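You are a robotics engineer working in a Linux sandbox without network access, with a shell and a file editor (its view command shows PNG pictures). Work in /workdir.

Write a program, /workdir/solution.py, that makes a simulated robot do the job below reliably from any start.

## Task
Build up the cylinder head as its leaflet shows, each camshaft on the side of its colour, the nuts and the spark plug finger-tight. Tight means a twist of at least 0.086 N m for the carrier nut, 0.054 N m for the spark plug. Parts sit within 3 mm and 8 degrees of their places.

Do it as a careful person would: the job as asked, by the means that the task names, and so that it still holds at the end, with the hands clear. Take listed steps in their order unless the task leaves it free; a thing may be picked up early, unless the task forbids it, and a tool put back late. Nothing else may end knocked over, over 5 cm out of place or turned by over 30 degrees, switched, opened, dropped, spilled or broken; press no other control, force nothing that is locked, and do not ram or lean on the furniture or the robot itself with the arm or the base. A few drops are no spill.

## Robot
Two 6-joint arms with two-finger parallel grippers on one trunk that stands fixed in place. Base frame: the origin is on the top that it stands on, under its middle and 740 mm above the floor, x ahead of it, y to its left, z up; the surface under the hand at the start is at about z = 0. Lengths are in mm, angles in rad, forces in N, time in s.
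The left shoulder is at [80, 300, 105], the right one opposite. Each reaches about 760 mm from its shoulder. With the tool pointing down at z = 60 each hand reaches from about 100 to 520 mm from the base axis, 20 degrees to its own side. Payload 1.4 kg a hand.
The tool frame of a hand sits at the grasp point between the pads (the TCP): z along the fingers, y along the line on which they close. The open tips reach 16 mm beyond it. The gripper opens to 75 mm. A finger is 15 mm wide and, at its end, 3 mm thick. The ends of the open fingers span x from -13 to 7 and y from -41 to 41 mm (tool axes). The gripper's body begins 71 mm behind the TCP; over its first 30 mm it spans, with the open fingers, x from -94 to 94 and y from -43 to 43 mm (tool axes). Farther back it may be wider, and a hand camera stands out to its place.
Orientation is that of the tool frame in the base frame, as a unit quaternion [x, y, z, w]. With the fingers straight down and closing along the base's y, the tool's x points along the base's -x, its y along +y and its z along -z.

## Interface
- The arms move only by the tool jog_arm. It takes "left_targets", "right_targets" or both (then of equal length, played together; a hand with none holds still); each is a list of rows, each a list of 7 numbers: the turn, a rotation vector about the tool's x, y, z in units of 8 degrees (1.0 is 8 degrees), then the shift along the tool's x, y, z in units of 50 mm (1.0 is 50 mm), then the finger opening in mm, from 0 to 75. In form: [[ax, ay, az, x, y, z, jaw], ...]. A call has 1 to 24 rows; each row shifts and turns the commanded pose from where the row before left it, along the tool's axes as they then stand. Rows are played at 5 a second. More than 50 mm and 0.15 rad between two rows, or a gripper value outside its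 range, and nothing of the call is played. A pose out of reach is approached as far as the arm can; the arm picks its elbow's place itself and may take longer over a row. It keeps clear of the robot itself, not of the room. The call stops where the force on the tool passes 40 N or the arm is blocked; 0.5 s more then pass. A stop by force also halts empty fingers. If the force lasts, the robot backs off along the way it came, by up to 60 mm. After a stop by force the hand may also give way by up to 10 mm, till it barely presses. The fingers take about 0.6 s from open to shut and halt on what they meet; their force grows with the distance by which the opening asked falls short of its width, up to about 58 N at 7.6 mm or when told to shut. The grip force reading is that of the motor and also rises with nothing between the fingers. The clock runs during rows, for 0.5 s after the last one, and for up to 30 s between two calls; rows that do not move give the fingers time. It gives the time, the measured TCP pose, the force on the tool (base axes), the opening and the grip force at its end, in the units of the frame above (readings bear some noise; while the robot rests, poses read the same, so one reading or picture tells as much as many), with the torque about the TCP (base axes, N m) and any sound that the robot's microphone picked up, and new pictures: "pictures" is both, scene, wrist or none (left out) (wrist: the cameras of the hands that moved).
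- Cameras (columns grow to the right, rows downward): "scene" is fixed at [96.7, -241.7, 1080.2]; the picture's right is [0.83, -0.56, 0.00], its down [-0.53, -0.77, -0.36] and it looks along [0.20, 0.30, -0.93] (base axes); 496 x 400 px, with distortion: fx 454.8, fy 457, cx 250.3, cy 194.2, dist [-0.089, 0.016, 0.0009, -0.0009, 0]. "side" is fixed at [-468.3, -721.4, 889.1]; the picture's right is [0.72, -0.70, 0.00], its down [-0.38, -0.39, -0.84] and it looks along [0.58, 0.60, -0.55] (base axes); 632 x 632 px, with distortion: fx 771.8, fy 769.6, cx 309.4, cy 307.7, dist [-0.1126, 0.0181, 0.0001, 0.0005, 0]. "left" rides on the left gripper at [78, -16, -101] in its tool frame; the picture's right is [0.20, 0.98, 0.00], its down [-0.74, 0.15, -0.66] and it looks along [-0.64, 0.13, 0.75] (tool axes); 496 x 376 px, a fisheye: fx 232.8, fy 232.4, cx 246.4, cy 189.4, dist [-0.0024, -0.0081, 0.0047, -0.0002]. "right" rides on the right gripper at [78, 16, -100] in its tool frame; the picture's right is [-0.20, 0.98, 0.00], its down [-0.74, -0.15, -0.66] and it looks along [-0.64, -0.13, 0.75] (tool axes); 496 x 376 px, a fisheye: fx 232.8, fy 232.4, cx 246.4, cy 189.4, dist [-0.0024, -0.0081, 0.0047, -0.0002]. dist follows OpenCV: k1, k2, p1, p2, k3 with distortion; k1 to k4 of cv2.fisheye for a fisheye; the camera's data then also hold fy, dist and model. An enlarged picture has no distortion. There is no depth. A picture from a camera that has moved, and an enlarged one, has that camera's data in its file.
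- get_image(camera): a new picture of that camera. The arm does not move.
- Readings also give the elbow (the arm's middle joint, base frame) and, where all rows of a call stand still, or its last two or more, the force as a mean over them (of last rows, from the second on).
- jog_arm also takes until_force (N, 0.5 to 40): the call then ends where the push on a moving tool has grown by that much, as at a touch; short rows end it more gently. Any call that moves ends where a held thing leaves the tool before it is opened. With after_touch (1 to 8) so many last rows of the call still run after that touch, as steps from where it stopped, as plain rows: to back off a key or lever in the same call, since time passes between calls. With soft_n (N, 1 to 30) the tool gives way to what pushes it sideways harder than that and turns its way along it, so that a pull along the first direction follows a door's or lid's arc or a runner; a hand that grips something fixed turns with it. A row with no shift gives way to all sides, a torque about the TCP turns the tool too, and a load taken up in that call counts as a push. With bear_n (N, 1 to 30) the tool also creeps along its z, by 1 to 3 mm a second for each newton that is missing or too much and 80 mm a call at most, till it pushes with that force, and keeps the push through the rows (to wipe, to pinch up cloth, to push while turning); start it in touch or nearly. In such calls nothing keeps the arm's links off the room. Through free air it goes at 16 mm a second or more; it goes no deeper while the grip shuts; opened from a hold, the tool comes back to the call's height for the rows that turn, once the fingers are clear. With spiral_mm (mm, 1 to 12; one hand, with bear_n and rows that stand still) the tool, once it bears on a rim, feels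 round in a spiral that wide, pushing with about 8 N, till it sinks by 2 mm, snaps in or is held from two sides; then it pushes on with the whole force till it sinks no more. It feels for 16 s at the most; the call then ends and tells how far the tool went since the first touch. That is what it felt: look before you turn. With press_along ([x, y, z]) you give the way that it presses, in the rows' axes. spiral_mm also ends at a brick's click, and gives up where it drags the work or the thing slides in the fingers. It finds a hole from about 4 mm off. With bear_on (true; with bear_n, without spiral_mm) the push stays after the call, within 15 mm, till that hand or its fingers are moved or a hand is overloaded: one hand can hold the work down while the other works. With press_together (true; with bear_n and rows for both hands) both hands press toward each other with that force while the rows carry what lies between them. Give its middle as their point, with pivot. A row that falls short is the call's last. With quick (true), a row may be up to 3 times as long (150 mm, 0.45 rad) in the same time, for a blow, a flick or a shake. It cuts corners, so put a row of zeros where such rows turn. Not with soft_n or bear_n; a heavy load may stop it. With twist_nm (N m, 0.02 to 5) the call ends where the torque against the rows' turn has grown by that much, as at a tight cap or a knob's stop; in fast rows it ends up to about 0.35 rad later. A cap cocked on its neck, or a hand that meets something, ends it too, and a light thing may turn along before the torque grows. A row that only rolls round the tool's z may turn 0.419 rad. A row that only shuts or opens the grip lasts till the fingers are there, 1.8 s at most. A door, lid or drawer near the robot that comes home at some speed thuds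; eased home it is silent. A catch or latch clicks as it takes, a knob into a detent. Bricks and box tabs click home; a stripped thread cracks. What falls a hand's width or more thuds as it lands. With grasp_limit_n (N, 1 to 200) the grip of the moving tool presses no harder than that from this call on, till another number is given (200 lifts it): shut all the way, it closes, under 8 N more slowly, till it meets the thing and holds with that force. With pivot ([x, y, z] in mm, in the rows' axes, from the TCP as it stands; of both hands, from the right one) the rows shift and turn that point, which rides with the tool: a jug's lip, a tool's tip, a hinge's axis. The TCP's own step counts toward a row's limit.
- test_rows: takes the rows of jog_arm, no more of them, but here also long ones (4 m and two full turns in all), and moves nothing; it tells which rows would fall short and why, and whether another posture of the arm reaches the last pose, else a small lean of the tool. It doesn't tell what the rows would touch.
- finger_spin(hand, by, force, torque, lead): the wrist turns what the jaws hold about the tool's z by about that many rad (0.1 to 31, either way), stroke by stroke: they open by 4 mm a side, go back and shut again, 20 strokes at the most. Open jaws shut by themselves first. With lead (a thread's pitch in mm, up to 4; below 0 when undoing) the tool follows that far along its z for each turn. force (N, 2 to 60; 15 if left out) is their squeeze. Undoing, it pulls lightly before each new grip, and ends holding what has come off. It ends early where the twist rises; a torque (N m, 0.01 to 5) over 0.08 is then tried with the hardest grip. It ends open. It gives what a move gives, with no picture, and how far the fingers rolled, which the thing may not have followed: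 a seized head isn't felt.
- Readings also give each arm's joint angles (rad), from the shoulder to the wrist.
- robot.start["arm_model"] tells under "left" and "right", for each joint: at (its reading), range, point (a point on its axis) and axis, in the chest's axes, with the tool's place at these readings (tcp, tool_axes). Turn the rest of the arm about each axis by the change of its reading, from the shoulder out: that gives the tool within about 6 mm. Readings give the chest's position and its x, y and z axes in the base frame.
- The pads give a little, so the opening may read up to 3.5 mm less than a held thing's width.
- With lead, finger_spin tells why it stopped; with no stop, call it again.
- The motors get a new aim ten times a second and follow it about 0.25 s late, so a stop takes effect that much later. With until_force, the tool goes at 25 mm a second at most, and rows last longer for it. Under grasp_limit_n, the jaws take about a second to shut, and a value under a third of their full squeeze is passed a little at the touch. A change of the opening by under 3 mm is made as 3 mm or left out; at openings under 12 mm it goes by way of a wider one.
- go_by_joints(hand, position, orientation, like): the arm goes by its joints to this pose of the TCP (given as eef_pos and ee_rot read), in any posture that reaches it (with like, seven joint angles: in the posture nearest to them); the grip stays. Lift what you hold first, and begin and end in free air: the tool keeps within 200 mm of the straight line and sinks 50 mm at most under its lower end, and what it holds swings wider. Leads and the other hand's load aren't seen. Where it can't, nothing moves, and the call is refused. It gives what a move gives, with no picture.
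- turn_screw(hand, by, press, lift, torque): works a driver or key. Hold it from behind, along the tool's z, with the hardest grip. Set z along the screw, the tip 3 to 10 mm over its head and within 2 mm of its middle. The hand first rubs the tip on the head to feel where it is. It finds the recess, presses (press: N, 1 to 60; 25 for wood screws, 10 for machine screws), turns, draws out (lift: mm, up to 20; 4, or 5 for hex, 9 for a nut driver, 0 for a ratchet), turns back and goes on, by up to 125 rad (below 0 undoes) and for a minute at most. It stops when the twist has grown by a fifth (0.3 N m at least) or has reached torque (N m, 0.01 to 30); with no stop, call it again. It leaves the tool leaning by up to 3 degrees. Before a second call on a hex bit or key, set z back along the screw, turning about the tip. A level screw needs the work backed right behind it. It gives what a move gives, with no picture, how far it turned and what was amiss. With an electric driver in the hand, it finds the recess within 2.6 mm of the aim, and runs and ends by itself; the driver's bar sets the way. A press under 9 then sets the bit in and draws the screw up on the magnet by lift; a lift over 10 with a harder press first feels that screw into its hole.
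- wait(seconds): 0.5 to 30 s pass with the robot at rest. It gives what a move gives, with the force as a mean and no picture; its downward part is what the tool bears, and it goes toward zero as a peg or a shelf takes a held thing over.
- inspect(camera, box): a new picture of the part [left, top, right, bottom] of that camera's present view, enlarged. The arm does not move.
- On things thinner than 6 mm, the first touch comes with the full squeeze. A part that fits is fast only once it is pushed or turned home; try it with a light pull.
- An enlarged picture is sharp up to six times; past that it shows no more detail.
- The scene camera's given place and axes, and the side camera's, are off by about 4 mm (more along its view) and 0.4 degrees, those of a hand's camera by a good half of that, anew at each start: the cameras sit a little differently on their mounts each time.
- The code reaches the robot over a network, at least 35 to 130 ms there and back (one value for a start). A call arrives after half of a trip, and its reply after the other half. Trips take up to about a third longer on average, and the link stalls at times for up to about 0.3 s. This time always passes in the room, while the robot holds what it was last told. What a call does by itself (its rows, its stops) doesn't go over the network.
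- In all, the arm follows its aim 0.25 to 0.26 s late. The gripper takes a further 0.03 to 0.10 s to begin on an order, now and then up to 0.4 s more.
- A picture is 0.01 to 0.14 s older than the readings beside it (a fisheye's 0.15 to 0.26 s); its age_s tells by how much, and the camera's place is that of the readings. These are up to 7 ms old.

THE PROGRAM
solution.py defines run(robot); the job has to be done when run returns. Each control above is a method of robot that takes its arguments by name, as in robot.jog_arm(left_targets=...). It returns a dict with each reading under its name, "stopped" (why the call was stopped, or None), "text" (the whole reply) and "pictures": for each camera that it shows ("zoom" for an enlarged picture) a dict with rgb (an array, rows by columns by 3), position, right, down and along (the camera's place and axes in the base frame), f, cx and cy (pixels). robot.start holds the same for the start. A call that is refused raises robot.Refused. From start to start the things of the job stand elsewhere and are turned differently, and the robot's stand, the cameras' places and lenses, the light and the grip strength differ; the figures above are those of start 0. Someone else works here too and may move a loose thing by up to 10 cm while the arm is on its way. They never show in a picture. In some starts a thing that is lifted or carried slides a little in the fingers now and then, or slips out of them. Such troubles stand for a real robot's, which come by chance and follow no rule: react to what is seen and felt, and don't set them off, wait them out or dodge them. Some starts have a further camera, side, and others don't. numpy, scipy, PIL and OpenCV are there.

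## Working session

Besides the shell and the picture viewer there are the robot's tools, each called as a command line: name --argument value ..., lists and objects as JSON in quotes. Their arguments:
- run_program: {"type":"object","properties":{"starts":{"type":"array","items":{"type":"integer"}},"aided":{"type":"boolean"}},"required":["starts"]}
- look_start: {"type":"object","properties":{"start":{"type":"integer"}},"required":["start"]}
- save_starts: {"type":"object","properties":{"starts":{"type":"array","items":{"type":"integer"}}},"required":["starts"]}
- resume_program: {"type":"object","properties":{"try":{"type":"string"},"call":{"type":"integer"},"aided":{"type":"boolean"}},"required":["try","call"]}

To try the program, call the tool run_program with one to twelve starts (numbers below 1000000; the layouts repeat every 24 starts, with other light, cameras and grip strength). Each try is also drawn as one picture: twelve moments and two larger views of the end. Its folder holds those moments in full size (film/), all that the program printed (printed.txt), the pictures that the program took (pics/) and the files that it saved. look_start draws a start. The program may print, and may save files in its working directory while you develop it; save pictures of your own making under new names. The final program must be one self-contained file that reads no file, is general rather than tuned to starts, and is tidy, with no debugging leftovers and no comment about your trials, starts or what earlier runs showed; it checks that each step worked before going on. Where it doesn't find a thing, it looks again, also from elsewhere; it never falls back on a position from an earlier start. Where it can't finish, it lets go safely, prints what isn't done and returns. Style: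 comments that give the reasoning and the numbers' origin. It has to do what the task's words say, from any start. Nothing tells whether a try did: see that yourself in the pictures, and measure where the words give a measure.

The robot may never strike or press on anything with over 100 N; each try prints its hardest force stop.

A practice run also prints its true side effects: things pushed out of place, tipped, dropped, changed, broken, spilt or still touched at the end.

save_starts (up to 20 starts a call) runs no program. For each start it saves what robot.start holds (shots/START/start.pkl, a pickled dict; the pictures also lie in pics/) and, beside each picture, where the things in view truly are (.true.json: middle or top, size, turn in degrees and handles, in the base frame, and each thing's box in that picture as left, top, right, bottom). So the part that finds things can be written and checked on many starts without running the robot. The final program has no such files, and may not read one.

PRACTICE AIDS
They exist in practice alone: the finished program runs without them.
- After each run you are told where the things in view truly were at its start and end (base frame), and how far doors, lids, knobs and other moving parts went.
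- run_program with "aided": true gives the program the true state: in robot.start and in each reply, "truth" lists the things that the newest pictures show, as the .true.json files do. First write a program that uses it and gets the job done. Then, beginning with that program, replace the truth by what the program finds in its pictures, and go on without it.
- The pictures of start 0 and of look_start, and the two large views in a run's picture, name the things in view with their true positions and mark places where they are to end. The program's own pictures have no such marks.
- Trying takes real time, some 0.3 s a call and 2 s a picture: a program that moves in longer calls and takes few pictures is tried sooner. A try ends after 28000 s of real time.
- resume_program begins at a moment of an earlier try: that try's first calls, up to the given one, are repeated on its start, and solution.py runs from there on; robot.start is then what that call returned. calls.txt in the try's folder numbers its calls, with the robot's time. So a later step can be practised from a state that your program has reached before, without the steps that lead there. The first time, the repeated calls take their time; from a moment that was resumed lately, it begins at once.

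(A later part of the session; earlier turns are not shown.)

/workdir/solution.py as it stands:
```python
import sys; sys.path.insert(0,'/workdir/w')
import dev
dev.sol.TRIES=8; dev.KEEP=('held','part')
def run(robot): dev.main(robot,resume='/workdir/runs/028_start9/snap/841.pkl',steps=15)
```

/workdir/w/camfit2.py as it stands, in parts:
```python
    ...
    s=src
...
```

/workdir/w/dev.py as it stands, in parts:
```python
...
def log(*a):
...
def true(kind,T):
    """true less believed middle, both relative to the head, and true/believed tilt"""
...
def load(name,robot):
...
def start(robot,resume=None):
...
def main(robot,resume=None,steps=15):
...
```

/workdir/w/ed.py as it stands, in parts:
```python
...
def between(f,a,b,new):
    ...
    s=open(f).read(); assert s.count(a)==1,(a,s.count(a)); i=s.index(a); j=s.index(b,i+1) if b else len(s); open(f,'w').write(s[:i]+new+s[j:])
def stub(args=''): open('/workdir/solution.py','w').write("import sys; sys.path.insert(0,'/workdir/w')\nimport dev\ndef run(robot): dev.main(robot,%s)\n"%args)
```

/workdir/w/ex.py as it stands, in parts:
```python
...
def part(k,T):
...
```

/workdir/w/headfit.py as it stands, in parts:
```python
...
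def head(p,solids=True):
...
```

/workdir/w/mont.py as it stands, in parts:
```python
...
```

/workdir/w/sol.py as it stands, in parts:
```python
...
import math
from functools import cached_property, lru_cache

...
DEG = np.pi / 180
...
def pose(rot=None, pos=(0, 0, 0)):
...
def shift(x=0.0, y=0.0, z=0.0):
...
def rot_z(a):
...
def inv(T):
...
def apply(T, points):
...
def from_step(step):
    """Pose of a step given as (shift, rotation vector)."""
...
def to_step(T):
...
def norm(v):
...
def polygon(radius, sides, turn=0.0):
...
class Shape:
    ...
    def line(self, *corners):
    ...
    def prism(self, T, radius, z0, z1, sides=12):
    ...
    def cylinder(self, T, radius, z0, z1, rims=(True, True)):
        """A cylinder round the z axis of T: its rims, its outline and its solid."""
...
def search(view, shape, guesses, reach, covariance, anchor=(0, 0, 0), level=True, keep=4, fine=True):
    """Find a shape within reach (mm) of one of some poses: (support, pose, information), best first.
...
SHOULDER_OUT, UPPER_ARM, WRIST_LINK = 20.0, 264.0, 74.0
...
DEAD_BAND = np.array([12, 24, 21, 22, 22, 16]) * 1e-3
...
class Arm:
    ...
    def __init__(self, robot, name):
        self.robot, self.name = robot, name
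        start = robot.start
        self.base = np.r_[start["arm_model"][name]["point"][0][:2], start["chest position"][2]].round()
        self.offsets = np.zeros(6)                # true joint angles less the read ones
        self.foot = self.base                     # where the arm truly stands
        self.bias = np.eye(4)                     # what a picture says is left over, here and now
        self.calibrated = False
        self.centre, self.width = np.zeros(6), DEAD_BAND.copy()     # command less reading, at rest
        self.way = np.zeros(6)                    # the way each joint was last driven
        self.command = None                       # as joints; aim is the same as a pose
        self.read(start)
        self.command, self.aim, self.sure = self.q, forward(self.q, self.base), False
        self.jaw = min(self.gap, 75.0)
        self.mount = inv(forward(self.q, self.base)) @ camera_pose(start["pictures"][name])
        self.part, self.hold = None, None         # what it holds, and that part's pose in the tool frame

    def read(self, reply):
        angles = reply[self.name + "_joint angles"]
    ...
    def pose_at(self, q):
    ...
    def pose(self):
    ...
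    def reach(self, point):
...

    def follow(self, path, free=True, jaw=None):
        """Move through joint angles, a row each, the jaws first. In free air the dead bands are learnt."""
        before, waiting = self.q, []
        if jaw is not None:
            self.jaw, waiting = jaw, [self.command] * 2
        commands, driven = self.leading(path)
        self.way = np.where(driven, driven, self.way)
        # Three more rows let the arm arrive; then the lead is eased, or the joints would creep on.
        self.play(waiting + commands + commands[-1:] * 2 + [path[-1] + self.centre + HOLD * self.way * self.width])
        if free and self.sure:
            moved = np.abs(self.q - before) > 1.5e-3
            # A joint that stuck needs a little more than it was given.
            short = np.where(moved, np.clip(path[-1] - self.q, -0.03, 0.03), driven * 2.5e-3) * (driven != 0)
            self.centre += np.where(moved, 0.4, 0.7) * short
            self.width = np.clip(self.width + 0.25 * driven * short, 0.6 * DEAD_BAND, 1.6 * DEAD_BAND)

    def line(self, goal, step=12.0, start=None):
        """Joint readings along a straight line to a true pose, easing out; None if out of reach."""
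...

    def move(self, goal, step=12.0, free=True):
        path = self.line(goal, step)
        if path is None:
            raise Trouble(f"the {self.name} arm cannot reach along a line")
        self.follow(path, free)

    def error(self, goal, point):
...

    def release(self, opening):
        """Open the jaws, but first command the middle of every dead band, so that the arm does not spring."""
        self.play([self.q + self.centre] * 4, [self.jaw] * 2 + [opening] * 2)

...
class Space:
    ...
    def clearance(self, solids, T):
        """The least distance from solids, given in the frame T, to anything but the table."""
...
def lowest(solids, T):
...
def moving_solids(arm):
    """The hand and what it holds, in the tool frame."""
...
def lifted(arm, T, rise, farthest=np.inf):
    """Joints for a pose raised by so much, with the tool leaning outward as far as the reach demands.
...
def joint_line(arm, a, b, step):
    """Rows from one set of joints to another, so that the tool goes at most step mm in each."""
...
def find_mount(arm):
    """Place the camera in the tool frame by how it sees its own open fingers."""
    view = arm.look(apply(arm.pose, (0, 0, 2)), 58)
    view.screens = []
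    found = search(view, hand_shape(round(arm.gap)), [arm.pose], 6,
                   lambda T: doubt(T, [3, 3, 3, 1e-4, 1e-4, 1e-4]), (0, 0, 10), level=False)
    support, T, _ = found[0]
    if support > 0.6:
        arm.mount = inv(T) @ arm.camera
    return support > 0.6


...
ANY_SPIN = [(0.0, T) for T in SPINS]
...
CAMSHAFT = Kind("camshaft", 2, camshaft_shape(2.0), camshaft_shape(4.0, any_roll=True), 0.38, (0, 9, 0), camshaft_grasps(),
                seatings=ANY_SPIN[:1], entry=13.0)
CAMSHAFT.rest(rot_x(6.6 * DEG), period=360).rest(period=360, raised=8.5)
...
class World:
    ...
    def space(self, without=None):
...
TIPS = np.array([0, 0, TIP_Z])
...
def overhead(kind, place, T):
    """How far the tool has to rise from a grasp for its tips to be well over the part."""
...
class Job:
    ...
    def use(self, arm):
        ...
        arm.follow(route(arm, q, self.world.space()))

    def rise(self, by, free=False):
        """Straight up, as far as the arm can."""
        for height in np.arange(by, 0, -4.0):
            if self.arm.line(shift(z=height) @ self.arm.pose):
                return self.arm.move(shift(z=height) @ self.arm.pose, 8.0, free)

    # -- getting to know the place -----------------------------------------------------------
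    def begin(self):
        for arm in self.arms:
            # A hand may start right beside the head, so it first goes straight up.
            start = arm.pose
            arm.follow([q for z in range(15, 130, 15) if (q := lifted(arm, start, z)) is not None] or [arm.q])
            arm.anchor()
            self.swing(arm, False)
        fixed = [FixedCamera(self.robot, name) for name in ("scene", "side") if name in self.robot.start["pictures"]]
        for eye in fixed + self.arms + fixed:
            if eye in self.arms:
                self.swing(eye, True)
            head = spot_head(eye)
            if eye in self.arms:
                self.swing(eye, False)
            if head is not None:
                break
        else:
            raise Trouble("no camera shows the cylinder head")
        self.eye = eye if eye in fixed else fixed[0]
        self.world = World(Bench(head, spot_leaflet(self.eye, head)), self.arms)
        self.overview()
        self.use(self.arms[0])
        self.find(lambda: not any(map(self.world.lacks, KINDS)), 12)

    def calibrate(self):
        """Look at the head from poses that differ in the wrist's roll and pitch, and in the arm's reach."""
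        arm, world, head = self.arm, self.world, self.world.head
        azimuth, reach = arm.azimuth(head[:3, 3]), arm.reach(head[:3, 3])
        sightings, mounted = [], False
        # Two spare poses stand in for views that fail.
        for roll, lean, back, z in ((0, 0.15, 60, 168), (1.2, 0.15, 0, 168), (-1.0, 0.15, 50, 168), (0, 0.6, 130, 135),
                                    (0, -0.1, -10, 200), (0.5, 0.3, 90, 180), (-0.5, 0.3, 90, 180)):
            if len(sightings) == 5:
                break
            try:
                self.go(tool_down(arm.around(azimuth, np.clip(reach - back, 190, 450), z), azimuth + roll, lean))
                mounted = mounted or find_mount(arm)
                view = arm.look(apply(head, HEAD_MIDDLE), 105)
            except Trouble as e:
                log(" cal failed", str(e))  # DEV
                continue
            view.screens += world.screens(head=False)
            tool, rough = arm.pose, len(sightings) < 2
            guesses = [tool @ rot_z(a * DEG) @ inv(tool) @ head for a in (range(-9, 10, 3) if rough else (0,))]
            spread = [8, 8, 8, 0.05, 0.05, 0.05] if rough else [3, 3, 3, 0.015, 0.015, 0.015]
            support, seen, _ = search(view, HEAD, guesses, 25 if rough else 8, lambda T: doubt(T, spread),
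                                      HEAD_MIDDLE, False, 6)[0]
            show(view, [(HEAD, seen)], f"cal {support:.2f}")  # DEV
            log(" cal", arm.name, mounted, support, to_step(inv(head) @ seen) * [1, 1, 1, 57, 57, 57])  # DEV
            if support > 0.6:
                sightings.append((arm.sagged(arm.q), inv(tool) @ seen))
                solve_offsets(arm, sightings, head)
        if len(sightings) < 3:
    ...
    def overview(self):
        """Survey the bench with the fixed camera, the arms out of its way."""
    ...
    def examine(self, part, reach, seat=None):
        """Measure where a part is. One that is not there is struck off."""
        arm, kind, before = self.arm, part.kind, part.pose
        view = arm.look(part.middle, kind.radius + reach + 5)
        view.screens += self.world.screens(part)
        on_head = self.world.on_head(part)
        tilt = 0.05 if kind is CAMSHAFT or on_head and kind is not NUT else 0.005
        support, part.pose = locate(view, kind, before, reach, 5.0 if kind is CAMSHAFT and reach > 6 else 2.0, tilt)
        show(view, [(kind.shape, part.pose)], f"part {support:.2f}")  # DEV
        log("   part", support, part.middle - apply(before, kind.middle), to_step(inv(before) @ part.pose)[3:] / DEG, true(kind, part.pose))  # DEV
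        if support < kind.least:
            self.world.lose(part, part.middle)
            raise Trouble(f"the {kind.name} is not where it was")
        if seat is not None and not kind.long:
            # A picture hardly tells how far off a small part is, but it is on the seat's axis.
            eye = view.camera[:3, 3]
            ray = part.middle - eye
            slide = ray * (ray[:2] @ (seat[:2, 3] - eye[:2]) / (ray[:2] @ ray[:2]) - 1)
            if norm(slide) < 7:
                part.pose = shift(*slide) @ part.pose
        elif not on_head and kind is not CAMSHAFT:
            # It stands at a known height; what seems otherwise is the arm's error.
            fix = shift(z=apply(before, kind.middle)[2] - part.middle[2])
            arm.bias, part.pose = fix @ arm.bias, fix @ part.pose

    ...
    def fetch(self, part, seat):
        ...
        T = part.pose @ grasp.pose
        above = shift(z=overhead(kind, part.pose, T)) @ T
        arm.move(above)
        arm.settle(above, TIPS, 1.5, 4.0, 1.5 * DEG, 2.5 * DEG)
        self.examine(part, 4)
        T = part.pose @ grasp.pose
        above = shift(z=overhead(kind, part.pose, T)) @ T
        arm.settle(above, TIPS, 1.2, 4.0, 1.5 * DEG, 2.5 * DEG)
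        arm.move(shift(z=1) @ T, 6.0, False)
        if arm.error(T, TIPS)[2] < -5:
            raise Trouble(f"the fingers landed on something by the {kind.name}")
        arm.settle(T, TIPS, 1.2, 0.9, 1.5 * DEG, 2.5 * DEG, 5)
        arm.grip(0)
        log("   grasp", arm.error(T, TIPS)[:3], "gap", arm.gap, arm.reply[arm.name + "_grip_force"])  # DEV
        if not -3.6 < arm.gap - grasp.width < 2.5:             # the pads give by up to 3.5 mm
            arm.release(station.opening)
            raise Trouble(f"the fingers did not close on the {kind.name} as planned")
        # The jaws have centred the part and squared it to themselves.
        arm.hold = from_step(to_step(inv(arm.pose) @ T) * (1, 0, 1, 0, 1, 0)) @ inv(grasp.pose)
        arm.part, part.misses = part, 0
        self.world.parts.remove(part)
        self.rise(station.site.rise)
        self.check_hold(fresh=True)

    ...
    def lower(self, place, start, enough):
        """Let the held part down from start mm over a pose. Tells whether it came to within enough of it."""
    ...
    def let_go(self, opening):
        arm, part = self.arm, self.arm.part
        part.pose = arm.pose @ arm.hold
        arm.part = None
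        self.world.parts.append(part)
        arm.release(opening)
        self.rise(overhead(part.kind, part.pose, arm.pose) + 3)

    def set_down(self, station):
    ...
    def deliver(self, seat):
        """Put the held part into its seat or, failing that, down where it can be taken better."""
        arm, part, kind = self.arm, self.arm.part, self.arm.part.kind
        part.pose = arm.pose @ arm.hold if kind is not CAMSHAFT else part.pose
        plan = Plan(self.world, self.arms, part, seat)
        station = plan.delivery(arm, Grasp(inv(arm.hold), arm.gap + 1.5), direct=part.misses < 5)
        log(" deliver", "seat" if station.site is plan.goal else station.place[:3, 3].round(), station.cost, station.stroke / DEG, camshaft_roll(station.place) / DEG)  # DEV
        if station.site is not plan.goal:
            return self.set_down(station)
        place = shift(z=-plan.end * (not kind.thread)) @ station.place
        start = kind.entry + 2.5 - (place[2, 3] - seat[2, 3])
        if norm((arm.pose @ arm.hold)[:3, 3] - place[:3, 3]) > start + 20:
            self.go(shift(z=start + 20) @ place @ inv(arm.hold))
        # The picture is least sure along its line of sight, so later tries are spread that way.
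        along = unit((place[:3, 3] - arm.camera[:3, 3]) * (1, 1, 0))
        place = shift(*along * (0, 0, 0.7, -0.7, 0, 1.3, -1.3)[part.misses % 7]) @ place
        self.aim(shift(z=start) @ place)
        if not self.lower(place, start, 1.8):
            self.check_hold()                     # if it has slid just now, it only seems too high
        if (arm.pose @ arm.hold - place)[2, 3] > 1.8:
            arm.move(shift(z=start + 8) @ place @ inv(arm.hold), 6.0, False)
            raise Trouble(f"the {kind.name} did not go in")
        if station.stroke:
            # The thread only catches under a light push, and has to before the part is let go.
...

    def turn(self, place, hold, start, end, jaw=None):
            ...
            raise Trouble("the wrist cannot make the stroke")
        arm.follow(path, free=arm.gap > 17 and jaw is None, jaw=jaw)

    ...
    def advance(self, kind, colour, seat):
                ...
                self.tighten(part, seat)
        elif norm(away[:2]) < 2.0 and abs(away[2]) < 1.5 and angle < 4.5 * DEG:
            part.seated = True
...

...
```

View /tmp/m.png

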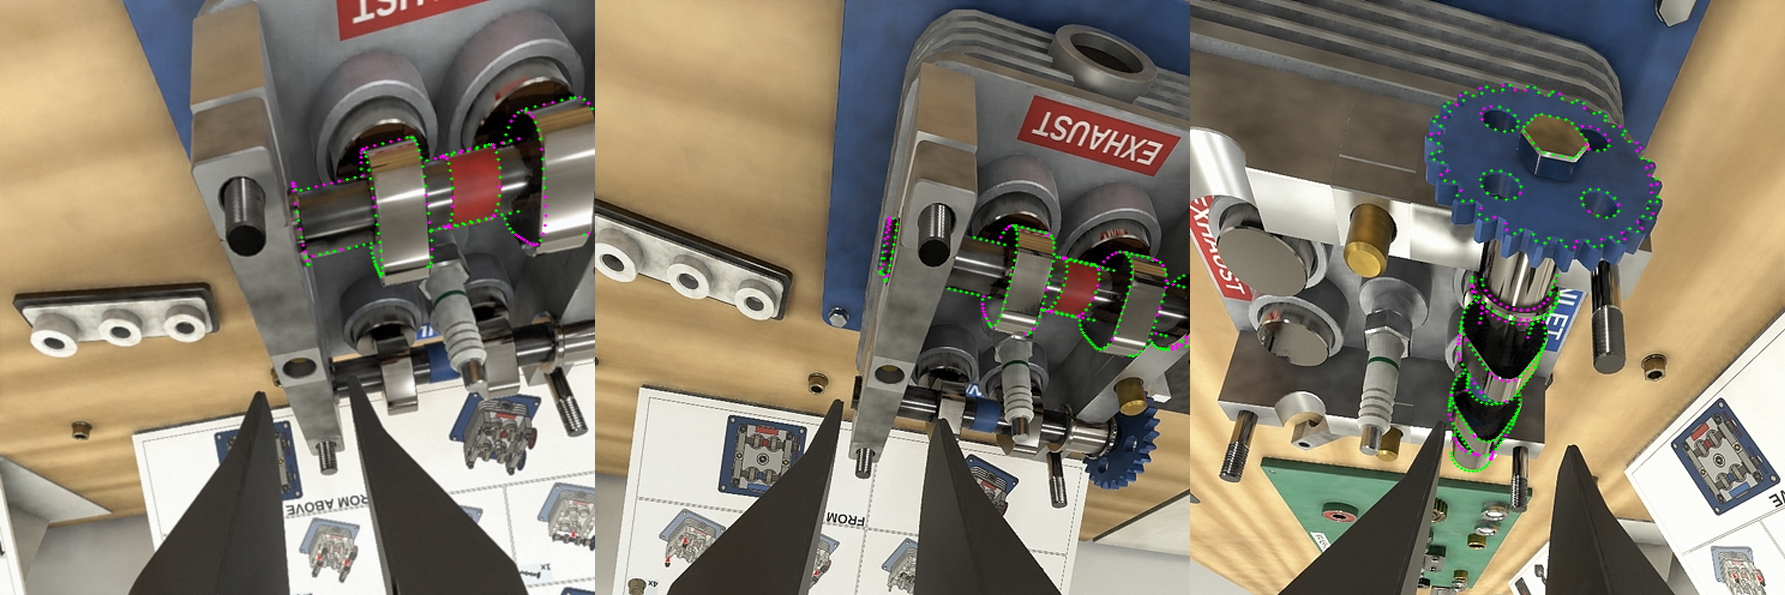

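```bash
cd /workdir/w; cat > tr.py <<'EOF'
import pickle,sys,re
def recs(run):
    f=open(f'/workdir/runs/{run}/rec.pkl','rb')
    while True:
        try: yield pickle.load(f)
        except EOFError: return
if __name__=='__main__':
    last={}
    for n,name,k,r in recs(sys.argv[1]):
        t=r.get('truth')
        if not t: continue
        t=t['things'] if isinstance(t,dict) else t
        for x in t:
            if re.search(sys.argv[2],x['name']):
                key=(x['name'],);v=(x['centre'],x['tilt'],x.get('turn'))
                if v not in last.setdefault(key,[]): print(n,x['name'],v);last[key].append(v)
EOF
python tr.py 031_start9 camshaft | head -20; grep -E "confirm cam" ../runs/028_start9/log.txt
./E <<'EOF'
sub('25','69.7, 7.7, 18.0, 10.4','69.7, 7.92, 18.0, 10.4')
sub('25','s.prism(axis, 26.0, 70.3','s.prism(axis, 25.5, 70.3')
sub('25','polygon(15.1, 4, np.pi / 4)','polygon(14.85, 4, np.pi / 4)')
sub('25','shift(a, b, y), 4.2)','shift(a, b, y), 4.1)')
sub('25','[(22.8, side * 1.95, y), (26, side * 0.5, y)]','[(22.4, side * 1.9, y), (25.5, side * 0.5, y)]')
sub('25','polygon(7.1, 6, np.pi / 2)','polygon(6.9, 6, np.pi / 2)')
sub('25','s.cylinder(axis, 24.5, 70.3','s.cylinder(axis, 24.0, 70.3')
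EOF
python camfit2.py 2>&1 | head -8
```

```text
842 blue inlet camshaft ([403.0, 89.0, 98.0], 1, None)
842 red exhaust camshaft ([328.0, 89.0, 98.0], 22, None)
842 camshaft rest ([410.0, 277.0, 16.0], 0, None)
955 red exhaust camshaft ([326.0, 89.0, 98.0], 15, None)
970 red exhaust camshaft ([326.0, 89.0, 98.0], 14, None)
971 red exhaust camshaft ([327.0, 89.0, 98.0], 14, None)
584   confirm camshaft [0.49 -1.81 -0.82] 10.82
798   confirm camshaft [-0.22 -1.52 -1.46] 1.64
841   confirm camshaft [0.81 0.33 -0.86] 0.53
now
    0463 0.75 [ 47.66 194.01 -64.99] [ 0.18 -0.38  0.13]
    0465 0.73 [ 47.86 194.47 -64.2 ] [0.28 1.44 0.07]
    0471 0.65 [ 42.75 194.59 -52.38] [ 0.17 -0.14  0.14]
    0475 0.71 [-3.34  3.97 19.24] [ 0.24 -0.08  0.04]
    0519 0.74 [-0.78  0.62  2.88] [ 0.29 -0.04  0.09]
    0522 0.72 [-2.87  4.26 21.51] [ 0.16 -0.2   0.35]
    0564 0.6 [ 0.79 -1.09 -1.47] [-0.22 -0.55 -0.1 ]
```

```bash
cd /workdir/runs/028_start9; awk '$1>=799' log.txt | cut -c1-150 | head -24; cd dbg; ls 08* | tr '\n' ' '; python ../../../w/mont.py /tmp/m.png 3 0.9 $(ls 08*held.jpg | tail -1) 0840_head.jpg 0841_part.jpg
```

```text
801    rolls [(0, 0.71), (-179, 0.62), (171, 0.63), (-157, 0.62), (157, 0.63)]
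801    part 0.71 [0.94 1.25 -1.89] [0.05 0.45 -0.2 ]
806    part 0.66 [-0.29 -1.59 -1.47] [-0.45 -0.78 -0.01]
812    grasp [0.01 -0.73 -0.54] gap 27.30 57.90
814    held 0.71 0.47 27.30 [-0.38 0.25 -0.5 0.34 0.13 0.36]
814  deliver seat 1.70 0.00 0.08
817    head 0.90 345 [0.61 0.74 -0.25]
818    held 0.69 0.66 27.30 [0.08 -0.07 -0.16 0.75 0.1 0.11]
825    head 0.86 237 [-0.43 -0.55 0.12]
825    aim [0.12 0.69 0.42] [0.06 -0.01 0.03]
831    head 0.88 229 [0.16 -0.12 -0.12]
831    aim [0.12 0.33 0.58] [0.11 -0.04 0.02]
832     z 12.00 [0.12 -0.25 12.64] [2.7, -4.1, -1.8]
833     z 8.50 [-1.24 -2.11 4.85] [-0.1, 0.0, -3.3]
834     z 5.00 [0.76 -0.42 3.87] [1.5, -2.2, -3.0]
835     z 1.50 [-0.4 -2.25 0.61] [2.7, -2.6, -3.5]
836     z -2.00 [0.41 -1.42 -1.57] [2.4, -2.3, -2.3]
837     z -5.50 [0.9 -1.55 -1.66] [2.4, -4.1, 0.4]
840    head 0.89 304 [-0.31 -0.17 0.26]
841    part 0.55 [-0.1 1.87 0.83] [0.19 0.7 0.08]
841   confirm camshaft [0.81 0.33 -0.86] 0.53
841 SNAP clock 1267 real 589 cpu 75
841 STEP 9 carrier
841 END FAIL elf.fetch(part, seat)
0801_part.jpg 0806_part.jpg 0814_held.jpg 0817_head.jpg 0818_held.jpg 0825_head.jpg 0831_head.jpg 0840_head.jpg 0841_part.jpg 
```

View /tmp/m.png

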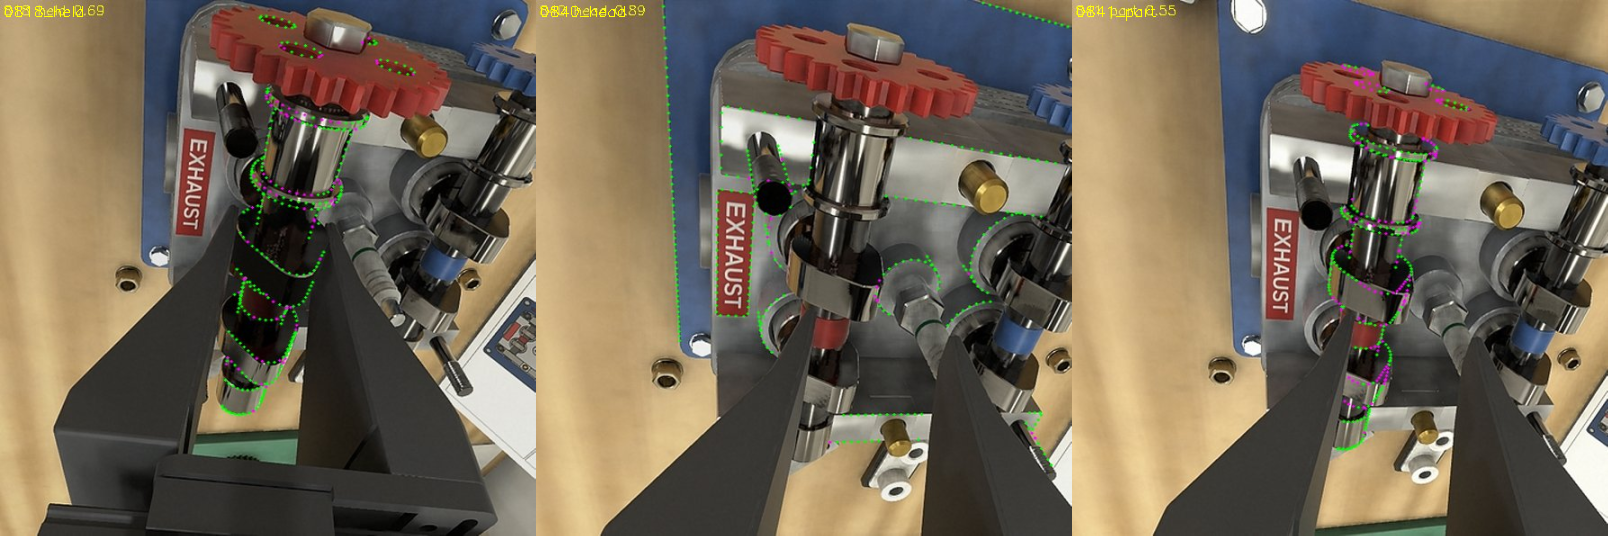

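```bash
cd /workdir/w; python - <<'EOF'
from tr import recs
import numpy as np
np.set_printoptions(precision=1,suppress=True,linewidth=200)
for run,rng in(('028_start9',(835,839)),('028_start9',(578,582)),('030_start9',(558,562))):
    for n,name,k,r in recs(run):
        if rng[0]<=n<=rng[1]:
            rows=np.array(k.get('left_targets',[[0]*7]))
            print(n,name,len(rows),'sum',rows[:,3:6].sum(0)*50,'jaw',rows[-1,6],'pos',r.get('left_eef_pos'),r.get('left_ft_force'),r.get('left_finger_gap'),r.get('left_joint angles'))
    print()
EOF
```

```text
835 jog_arm 4 sum [-3.7 -4.2  4.2] jaw 0.0 pos [329.1, 96.5, 107.6] [2.7, -2.6, -3.5] 27.3 [0.806, 0.206, 0.0, 1.682, 1.096, 1.696, -0.831]
836 jog_arm 4 sum [3.8 2.1 2.3] jaw 0.0 pos [330.1, 97.6, 105.4] [2.4, -2.3, -2.3] 27.3 [0.806, 0.206, 0.0, 1.691, 1.086, 1.707, -0.829]
837 jog_arm 4 sum [ 0.  -0.9  3.3] jaw 0.0 pos [330.4, 97.5, 105.3] [2.4, -4.1, 0.4] 27.3 [0.806, 0.206, 0.0, 1.693, 1.082, 1.709, -0.829]
838 jog_arm 4 sum [-4.9 -0.7 -1. ] jaw 35.8 pos [330.4, 97.2, 105.3] [0.4, -1.4, -0.2] 35.5 [0.806, 0.206, 0.0, 1.693, 1.082, 1.707, -0.829]
839 jog_arm 9 sum [  3.9  11.7 -33.9] jaw 35.8 pos [335.7, 96.6, 147.1] [-3.1, 1.1, -3.0] 35.5 [0.803, 0.201, 0.0, 1.538, 1.22, 1.724, -0.829]

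578 jog_arm 6 sum [4.6 1.2 2.2] jaw 0.0 pos [408.2, 98.9, 112.9] [5.3, -2.5, 0.4] 27.3 [0.469, 0.356, 0.0, 1.449, 1.108, 1.208, -1.134]
579 jog_arm 6 sum [ 1.5 -0.3  3.1] jaw 0.0 pos [407.7, 98.9, 112.1] [2.7, -1.1, -0.2] 27.3 [0.469, 0.344, 0.0, 1.47, 1.087, 1.208, -1.134]
580 jog_arm 7 sum [ 6.4 -1.6 13.8] jaw 0.0 pos [407.6, 99.7, 108.1] [2.4, -0.8, 5.1] 27.3 [0.469, 0.346, 0.0, 1.482, 1.079, 1.21, -1.133]
581 jog_arm 4 sum [-11.7  -0.2 -13.6] jaw 35.8 pos [408.3, 97.1, 109.3] [2.9, -0.9, -0.4] 36.3 [0.473, 0.344, 0.0, 1.48, 1.07, 1.206, -1.131]
582 jog_arm 9 sum [-12.8   5.4 -30.9] jaw 35.8 pos [413.5, 95.7, 153.7] [-1.4, 0.5, -0.8] 36.3 [0.469, 0.347, 0.0, 1.306, 1.211, 1.208, -1.133]

558 jog_arm 4 sum [ 1.7 -0.3  3. ] jaw 0.0 pos [407.3, 103.5, 111.6] [0.1, 0.7, -3.6] 27.3 [0.436, 0.326, 0.0, 1.501, 1.072, 1.152, -1.152]
559 jog_arm 4 sum [ 1.8 -1.1  3. ] jaw 0.0 pos [407.2, 103.6, 109.7] [2.1, -1.6, 1.3] 27.3 [0.436, 0.326, 0.0, 1.508, 1.063, 1.152, -1.148]
560 jog_arm 4 sum [ 1.7 -0.3  3.1] jaw 0.0 pos [407.3, 103.6, 109.4] [3.5, -1.2, 4.1] 27.3 [0.436, 0.326, 0.0, 1.51, 1.061, 1.152, -1.148]
561 jog_arm 4 sum [ -9.3  -1.1 -10.3] jaw 35.8 pos [407.3, 103.4, 110.2] [1.9, -0.8, -1.6] 36.3 [0.436, 0.325, 0.0, 1.508, 1.063, 1.15, -1.148]
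562 jog_arm 9 sum [-11.1   2.9 -31.6] jaw 35.8 pos [410.4, 102.7, 152.3] [-4.3, 0.0, -3.5] 36.3 [0.435, 0.328, 0.0, 1.34, 1.206, 1.152, -1.147]
```

```bash
cd /workdir/w; ./E <<'EOF'
sub('40','''        self.part, self.hold = None, None         # what it holds, and that part's pose in the tool frame
''','''        self.part, self.hold = None, None         # what it holds, and that part's pose in the tool frame
        self.unloaded = None                      # the dead bands as they were before it took that up
''')
sub('40','''    def follow(self, path, free=True, jaw=None):
        """Move through joint angles, a row each, the jaws first. In free air the dead bands are learnt."""''',
'''    def follow(self, path, learn=0.4, jaw=None):
        """Move through joint angles, a row each, the jaws first.

        In free air the share learn of what each joint falls short by is put down to its dead band.
        """''')
sub('40','''        if free and self.sure:''','''        if learn and self.sure:''')
sub('40','''            self.centre += np.where(moved, 0.4, 0.7) * short
            self.width = np.clip(self.width + 0.25 * driven * short, 0.6 * DEAD_BAND, 1.6 * DEAD_BAND)''',
'''            self.centre += np.where(moved, learn, 0.7) * short
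            self.width = np.clip(self.width + 0.4 * (1 - learn) * driven * short, 0.6 * DEAD_BAND, 1.6 * DEAD_BAND)''')
sub('40','''    def move(self, goal, step=12.0, free=True):''','''    def move(self, goal, step=12.0, learn=0.4):''')
sub('40','''        self.follow(path, free)
''','''        self.follow(path, learn)

    def heave(self, by):
        """Raise or lower the hand by the shoulder alone.

        The top of the head is level with the shoulder, so there this goes straight up and down,
        however far the joint is off; a move of all joints strays by 2 mm or so.
        """
        angle = by / (self.reach(self.pose[:3, 3]) - SHOULDER_OUT)
        self.follow([self.q - (0, a, 0, 0, 0, 0) for a in np.linspace(0, angle, int(abs(by) / 5) + 2)[1:]], 0)
''')
sub('40','''    def release(self, opening):''','''    def load(self, part, hold):
        self.part, self.hold, self.unloaded = part, hold, (self.centre.copy(), self.width.copy())

    def unload(self):
        """The arm no longer bears the part, whose weight it had learnt to make up for."""
        self.part, (self.centre, self.width) = None, self.unloaded

    def release(self, opening):''')
between('80','    def rise(self, by, free=False):','    # -- getting to know','''    def rise(self, by, learn=0):
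        """Straight up, as far as the arm can."""
        arm = self.arm
        if abs(apply(arm.pose, TIPS)[2] + by / 2 - arm.base[2]) < 30:
            return arm.heave(by)
        for height in np.arange(by, 0, -4.0):
            if arm.line(shift(z=height) @ arm.pose):
                return arm.move(shift(z=height) @ arm.pose, 8.0, learn)

''')
sub('80','6.0, False)','6.0, 0)',0)
sub('80','arm.follow(path, free=arm.gap > 17 and jaw is None, jaw=jaw)','arm.follow(path, 0.4 * (arm.gap > 17 and jaw is None), jaw)')
sub('80','''        arm.hold = from_step(to_step(inv(arm.pose) @ T) * (1, 0, 1, 0, 1, 0)) @ inv(grasp.pose)
        arm.part, part.misses = part, 0
        self.world.parts.remove(part)
        self.rise(station.site.rise)
''','''        arm.load(part, from_step(to_step(inv(arm.pose) @ T) * (1, 0, 1, 0, 1, 0)) @ inv(grasp.pose))
        part.misses = 0
        self.world.parts.remove(part)
        # What the arm falls short by as it lifts is the part's weight.
        self.rise(station.site.rise + 8 * (kind is CAMSHAFT), 0.9 if kind.long else 0)
        log("   load", (arm.centre - arm.unloaded[0]) * 1e3)  # DEV
''')
sub('80','''        arm.part = None
        self.world.parts.append(part)
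        arm.release(opening)
        self.rise(overhead(part.kind, part.pose, arm.pose) + 3)
''','''        log("   unload", (arm.centre - arm.unloaded[0]) * 1e3, (arm.width - arm.unloaded[1]) * 1e3)  # DEV
        arm.unload()
        self.world.parts.append(part)
        arm.release(opening)
        before = apply(arm.pose, TIPS)  # DEV
        self.rise(overhead(part.kind, part.pose, arm.pose) + 3)
        log("   risen", apply(arm.pose, TIPS) - before)  # DEV
''')
sub('80','''            arm.part = None
        if not arm.part:''','''            arm.unload()
        if not arm.part:''')
sub('80','''        if not self.lower(place, start, 1.8):
''','''        arm.heave(start - 7 - (arm.pose @ arm.hold - place)[2, 3])
        log("    dip", start - 7, (arm.pose @ arm.hold - place)[:3, 3], true(kind, arm.pose @ arm.hold))  # DEV
        if not self.lower(place, start - 7, 1.8):
''')
sub('80','''        self.overview()
        self.use(self.arms[0])
''','''        self.overview()
        # The bare head shows its edges best, so the right arm is calibrated now if it may be wanted.
        if self.arms[1].reach(head[:3, 3]) < 600:
            with suppress(Trouble):
                self.use(self.arms[1])
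        self.use(self.arms[0])
''')
sub('00','from functools','from contextlib import suppress\nfrom functools')
sub('80','''        sightings, mounted = [], False
''','''        sightings, mounted = [], False
        for other in self.arms:                   # the fixed camera's error is the same for both
            if other.calibrated:
                arm.foot = arm.base + (other.foot - other.base) * (1, 1, 0)
''')
sub('80','''            guesses = [tool @ rot_z(a * DEG) @ inv(tool) @ head for a in (range(-9, 10, 3) if rough else (0,))]
''','''            guesses = [tool @ shift(z=z) @ rot_z(a * DEG) @ inv(tool) @ head
                       for a in range(-9, 10, 3) for z in (-8, 0, 8)] if rough else [head]
''')
sub('80','if support > 0.6:\n                sightings','if support > 0.7:\n                sightings')
sub('55','seatings=ANY_SPIN[:1], entry=13.0','seatings=ANY_SPIN[:1], entry=8.5')
sub('80','''        if seat is not None and not kind.long:
            # A picture hardly tells how far off a small part is, but it is on the seat's axis.''','''        if seat is not None:
            # A picture hardly tells how far off a part is, but it is on the seat's axis.''')
sub('80','if norm(slide) < 7:','if norm(slide) < (2.5 if kind is CAMSHAFT else 7):')
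sub('80','angle < 4.5 * DEG','angle < 5.5 * DEG')
open('/workdir/solution.py','w').write('''import sys; sys.path.insert(0,'/workdir/w')
import dev
dev.sol.TRIES=8; dev.KEEP=('held','part')
def run(robot): dev.main(robot,resume='/workdir/runs/028_start9/snap/841.pkl',steps=15)
''')
EOF
grep -n "free" sol.py | grep -v "bench.free\|def free\|free air\|free spa" | head
```

```text
1275:    """The free part of the bench top, and what stands round it."""
1289:        """Whether points are over the free bench top or the head's plate, at least margin inside."""
1291:        free = np.minimum(xy - BENCH_LOW, BENCH_HIGH - xy).min(axis=-1) > margin
1295:            free &= np.maximum(low - xy, xy - high).max(axis=-1) > margin
1296:        return free
1887:# Turning a free thread, friction shows as up to 0.15 N m. This is over that by more than either
```

resume_program --try "028_start9" --call 841 --aided true

```text
start 9: the program ran to its end; ended at 1442 s after 114 calls; force stops 0; side effects: ch carrier is still touched; picture: runs/032_start9/film.png
truly, at the start (base frame, mm): blue inlet camshaft middle [452.0, 285.0, 34.0], turned -90.0 degrees; red exhaust camshaft middle [368.0, 285.0, 34.0], turned -90.0 degrees; bucket tappet middle [313.0, 243.0, 11.0], turned -104.0 degrees; bucket tappet middle [536.0, 183.0, 11.0], turned 98.0 degrees; bucket tappet middle [128.0, 242.0, 11.0], turned 97.0 degrees; bucket tappet middle [515.0, 336.0, 11.0], turned 86.0 degrees; dowel pin middle [236.0, 129.0, 12.0], turned -93.0 degrees; cam carrier middle [318.0, -116.0, 9.0], turned 133.0 degrees; dowel pin middle [515.0, 24.0, 12.0], turned 154.0 degrees; cam carrier middle [267.0, 226.0, 9.0], turned 176.0 degrees; carrier nut middle [269.0, -24.0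, 6.0], turned 0.0 degrees; carrier nut middle [522.0, -8.0, 6.0], turned 1.0 degrees; carrier nut middle [157.0, 78.0, 6.0], turned 109.0 degrees; carrier nut middle [547.0, -192.0, 6.0], turned 139.0 degrees; spark plug middle [426.0, -123.0, 48.0], turned -101.0 degrees; large golden gear middle [377.0, -285.0, 19.0], turned -90.0 degrees
truly, at the end (base frame, mm): blue inlet camshaft middle [403.0, 89.0, 98.0], turned -90.0 degrees; red exhaust camshaft middle [328.0, 89.0, 98.0], turned -90.0 degrees; bucket tappet middle [403.0, 99.0, 73.0], turned 166.0 degrees; bucket tappet middle [403.0, 61.0, 73.0], turned 38.0 degrees; bucket tappet middle [327.0, 62.0, 73.0], turned 157.0 degrees; bucket tappet middle [327.0, 99.0, 73.0], turned 71.0 degrees; dowel pin middle [365.0, 132.0, 99.0], turned -4.0 degrees; cam carrier middle [365.0, 28.0, 107.0], turned 90.0 degrees; dowel pin middle [365.0, 28.0, 99.0], turned 154.0 degrees; cam carrier middle [286.0, 342.0, 29.0], turned -59.0 degrees; carrier nut middle [269.0, -24.0, 6.0], turned 0.0 degrees; carrier nut middle [522.0, -8.0, 6.0], turned 1.0 degrees; carrier nut middle [157.0, 78.0, 6.0], turned 109.0 degrees; carrier nut middle [547.0, -192.0, 6.0], turned 139.0 degrees; spark plug middle [365.0, 80.0, 99.0], turned -31.0 degrees; camshaft rest middle [410.0, 277.0, 16.0], turned -90.0 degrees
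END FAIL the carrier could not be fitted 10 calls 955 real 80 cpu 14
```

```bash
cd /workdir/runs/032_start9; cut -c1-190 log.txt | grep -v -E "loose|resid"; ls snap
```

```text
841 STEP 9 carrier
841  fetch carrier [304. -122. 9.] right grasp 2 0.85 6.87
850  cal right True 0.90 [-2. 1.5 -1.4 0.5 1.2 0.7]
853  cal right True 0.85 [1.3 -0.3 0.2 -0. -0. 0. ]
857  cal right True 0.86 [-0.9 -0.1 -0.7 -0.1 -0. 0.2]
860  cal right True 0.89 [-0.2 0.9 1.9 0.6 0.1 -0.1]
863  cal right True 0.90 [0.3 0.8 0.4 0.1 0. -0. ]
863  offsets [3.8 -4.9 -3.2 3.2 26.2 9.1] foot [-18.3 -2.9 -1.6]
863  fetch carrier [304. -122. 9.] right grasp 2 0.84 5.50
866    part 0.79 [-1.2 0.3 -0.5] [-0. 0.2 -0.2] | T [-47. -196. 9.] off [1. -0.5 1.6] tilt 0/0
868    part 0.83 [-0.1 -0.1 -0.2] [-0.2 0. -0.1] | T [-47. -196. 9.] off [1.1 -0.4 1.4] tilt 0/0
873    grasp [0.2 -0.5 0.7] gap 16.80 58.30
874    load [0. -7.6 -4.3 -3.5 0. 0. ]
875    held 0.82 0.80 16.80 [-0.2 0.1 -0.3 0.1 0.2 0. ] | T [-50. -198. 25.] off [1.3 -1.2 0.9] tilt 1/1
875  deliver seat 2.98 0.00 0.08
878    head 0.87 422 [-0.3 0.9 0.6]
879    held 0.76 0.73 16.80 [0. 0.1 0. -0.2 0. -0. ] | T [-2. -52. 165.] off [-0.2 -0.3 0.2] tilt 1/0
891    head 0.87 231 [-0.5 0. -0.5]
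891    aim [0.8 0.3 1.3] [0. -0.5 -0.1]
895    head 0.90 237 [0.1 -0.4 -0. ]
895    aim [-0. 0.6 1.1] [0.1 -0.2 -0.1]
901    head 0.87 236 [0.1 0.3 -0.1]
901    aim [-0.3 -0.2 0.4] [-0.1 -0.1 0. ]
902     dip 26.50 [0.3 0.7 25.5] | T [1. -51. 133.] off [0.6 0.3 0.5] tilt 1/1
903     z 23.00 [-0.5 0.6 21.1] [5.1, 6.8, 2.3] | T [0. -52. 128.] off [0.5 -0.5 -0.1] tilt 0/1
904     z 19.50 [-0. 0.6 19.6] [3.8, 5.5, 2.2] | T [0. -51. 127.] off [0.1 0.5 0.4] tilt 0/1
905     z 16.00 [0.3 0.5 14. ] [2.7, 4.1, 1.1] | T [1. -52. 121.] off [0.7 -0.5 -0. ] tilt 0/1
906     z 12.50 [0. 0.3 10.4] [2.7, 5.1, 0.4] | T [0. -52. 117.] off [-0.1 -0.3 -0.4] tilt 0/1
907     z 9.00 [-0.6 0.2 8.4] [3.4, 4.2, -0.2] | T [0. -52. 116.] off [0.6 -0.1 0.6] tilt 0/0
908     z 5.50 [-0.5 0.8 5.1] [3.5, 4.1, 0.8] | T [0. -52. 112.] off [0.5 -0.8 -0.1] tilt 0/0
909     z 2.00 [-0.6 -0.4 0.8] [3.1, 4.8, 1.0] | T [0. -53. 108.] off [0.6 -0.6 0.2] tilt 0/1
910     z -1.50 [-0.2 0.3 1.2] [4.7, 7.2, 3.4] | T [0. -52. 108.] off [0.2 -0.3 -0.2] tilt 0/0
911     z -5.00 [0.2 -0.1 1.3] [3.3, 4.8, 2.9] | T [0. -52. 108.] off [-0.1 0.2 -0.3] tilt 1/0
911    unload [-0.4 -7.3 -7.4 -3.3 -4. -3.8] [-0.6 5. -2.1 0.3 2.6 0.3]
913    risen [0. -0.5 19.8]
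914    head 0.76 179 [0. -0.1 -0.4]
915    part 0.73 [-0.6 0.2 -0.7] [-0.5 0.5 -0.2] | T [0. -52. 107.] off [0.5 -0. -0.6] tilt 0/0
915   confirm carrier [-0. -0. 0.2] 0.26
915 SNAP clock 1378 real 53 cpu 11
915 STEP 10 carrier
916  fetch carrier [252. 219. 9.] left grasp 2 1.88 3.86
924    part 0.81 [-0.1 -0.4 -2. ] [0.2 -0.1 -0.3] | T [-98. 146. 9.] off [0.9 1.2 1.4] tilt 0/0
926    part 0.83 [-0.3 -0.9 0.1] [0.1 -0.1 -0.1] | T [-98. 146. 9.] off [1.2 2.1 -0.7] tilt 0/0
929    grasp [0.2 -0. 0.5] gap 16.40 58.00
930    load [0. -4. 3.6 1.4 0. 0. ]
931    held 0.87 0.40 16.40 [1. -0.1 -0.3 -0.5 -0.1 -0.8] | T [-97. 146. 29.] off [0.8 0.8 -0.6] tilt 0/1
931  deliver seat 2.01 0.00 0.08
931 TROUBLE the left arm has no clear way
931  deliver seat 2.02 0.00 0.08
931 TROUBLE the left arm has no clear way
931  deliver seat 2.02 0.00 0.08
931 TROUBLE the left arm has no clear way
931  deliver seat 2.02 0.00 0.08
931 TROUBLE the left arm has no clear way
931  deliver seat 2.02 0.00 0.08
931 TROUBLE the left arm has no clear way
932  deliver [271. 333. 0.] 0.80 0.00 -0.00
936    held 0.85 0.86 16.40 [0.2 0. -0.3 -0. 0.3 -0.2] | T [-83. 262. 29.] off [1.2 -0.4 0.5] tilt 1/1
938     z 4.50 [0.3 0.2 5.3] [-0.7, 0.5, 0.0] | T [-79. 260. 16.] off [0.7 -0.2 0.4] tilt 1/0
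939     z 1.00 [-0.7 -0.2 1.9] [-1.1, 0.7, -0.3] | T [-80. 260. 13.] off [0.7 0.2 0.8] tilt 1/0
940     z -2.50 [-1.3 2.3 -0.7] [0.6, 0.6, 1.2] | T [-80. 262. 10.] off [1.3 -0.4 0.4] tilt 1/0
941     z -6.00 [0.5 2.1 -1.9] [-1.1, -0.7, 6.0] | T [-79. 262. 9.] off [0.5 -0. 0.6] tilt 0/0
941    unload [-4.5 -4.6 -0.6 1.5 1.4 -4.1] [2.2 -1.8 -2.7 -0. -2.9 2.5]
943    risen [4.5 0.8 25.9]
944  fetch carrier [271. 333. 9.] left grasp 1 0.62 2.46
947    part 0.84 [0.1 1.6 -1.6] [0. -0. 0.8] | T [-79. 262. 9.] off [0.9 0.4 0.3] tilt 0/0
950    part 0.84 [-0.1 -0.4 0.3] [-0. 0. -0.1] | T [-79. 262. 9.] off [1. 0.7 -1.6] tilt 0/0
953    grasp [0.3 0.1 -0.7] gap 16.80 58.30
954    load [0. -0. 2.3 -2.5 0. 0. ]
955    held 0.83 0.82 16.80 [0.1 -0. 0.1 -0.2 0.2 0.2] | T [-79. 262. 29.] off [1. 0.9 -1.7] tilt 0/0
955 END FAIL the carrier could not be fitted
915.pkl
stuck931.pkl
```

```bash
cd /workdir/w; cat > stuck.py <<'EOF'
import dev,sys,pickle,os
from sol import *
class Rb: start=pickle.load(open(os.path.dirname(os.path.dirname(sys.argv[1]))+'/start.pkl','rb'))
job,_=dev.load(sys.argv[1],Rb());arm,goal,space=job.stuck
solids=moving_solids(arm)
def room(q):
    T=arm.pose_at(q);return min(space.clearance(solids,T),lowest(solids,T))
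ends=[(q,arm.pose_at(q)) for q in (arm.q,goal)]
print([(q.round(2).tolist(),T[:3,3].round(),round(room(q),1)) for q,T in ends])
for farthest,height in itertools.product((np.inf,380),(0,45,75,110,150,190,230)):
    tops=[q if lowest(solids,T)>=height else lifted(arm,T,height-lowest(solids,T),farthest) for q,T in ends]
    if any(q is None for q in tops): print(farthest,height,[q is None for q in tops]);continue
    print(farthest,height,[round(min(room(q) for q in joint_line(arm,a,b,16.)),1) for a,b in((arm.q,tops[0]),tops,(tops[1],goal))])
EOF
python stuck.py ../runs/032_start9/snap/stuck931.pkl
```

```text
[([-0.21, -0.18, 2.32, 0.94, 0.42, 1.49], array([253., 224.,  38.]), np.float64(8.8)), ([-0.54, 0.12, 1.51, 1.16, -0.18, -0.43], array([346., 126., 172.]), 20.0)]
inf 0 [np.float64(8.8), np.float64(-7.5), 20.0]
inf 45 [np.float64(4.7), np.float64(-7.9), 20.0]
inf 75 [np.float64(6.3), np.float64(-7.9), 20.0]
inf 110 [np.float64(7.1), np.float64(-7.7), 20.0]
inf 150 [np.float64(8.0), np.float64(11.9), 20.0]
inf 190 [np.float64(4.9), 20.0, 20.0]
inf 230 [np.float64(0.8), 20.0, 20.0]
380 0 [np.float64(8.8), np.float64(-7.5), 20.0]
380 45 [np.float64(4.7), np.float64(-7.9), 20.0]
380 75 [np.float64(6.3), np.float64(-7.9), 20.0]
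380 110 [np.float64(7.1), np.float64(-7.7), 20.0]
380 150 [np.float64(8.0), np.float64(11.9), 20.0]
380 190 [np.float64(4.9), 20.0, 20.0]
380 230 [np.float64(0.8), 20.0, 20.0]
```

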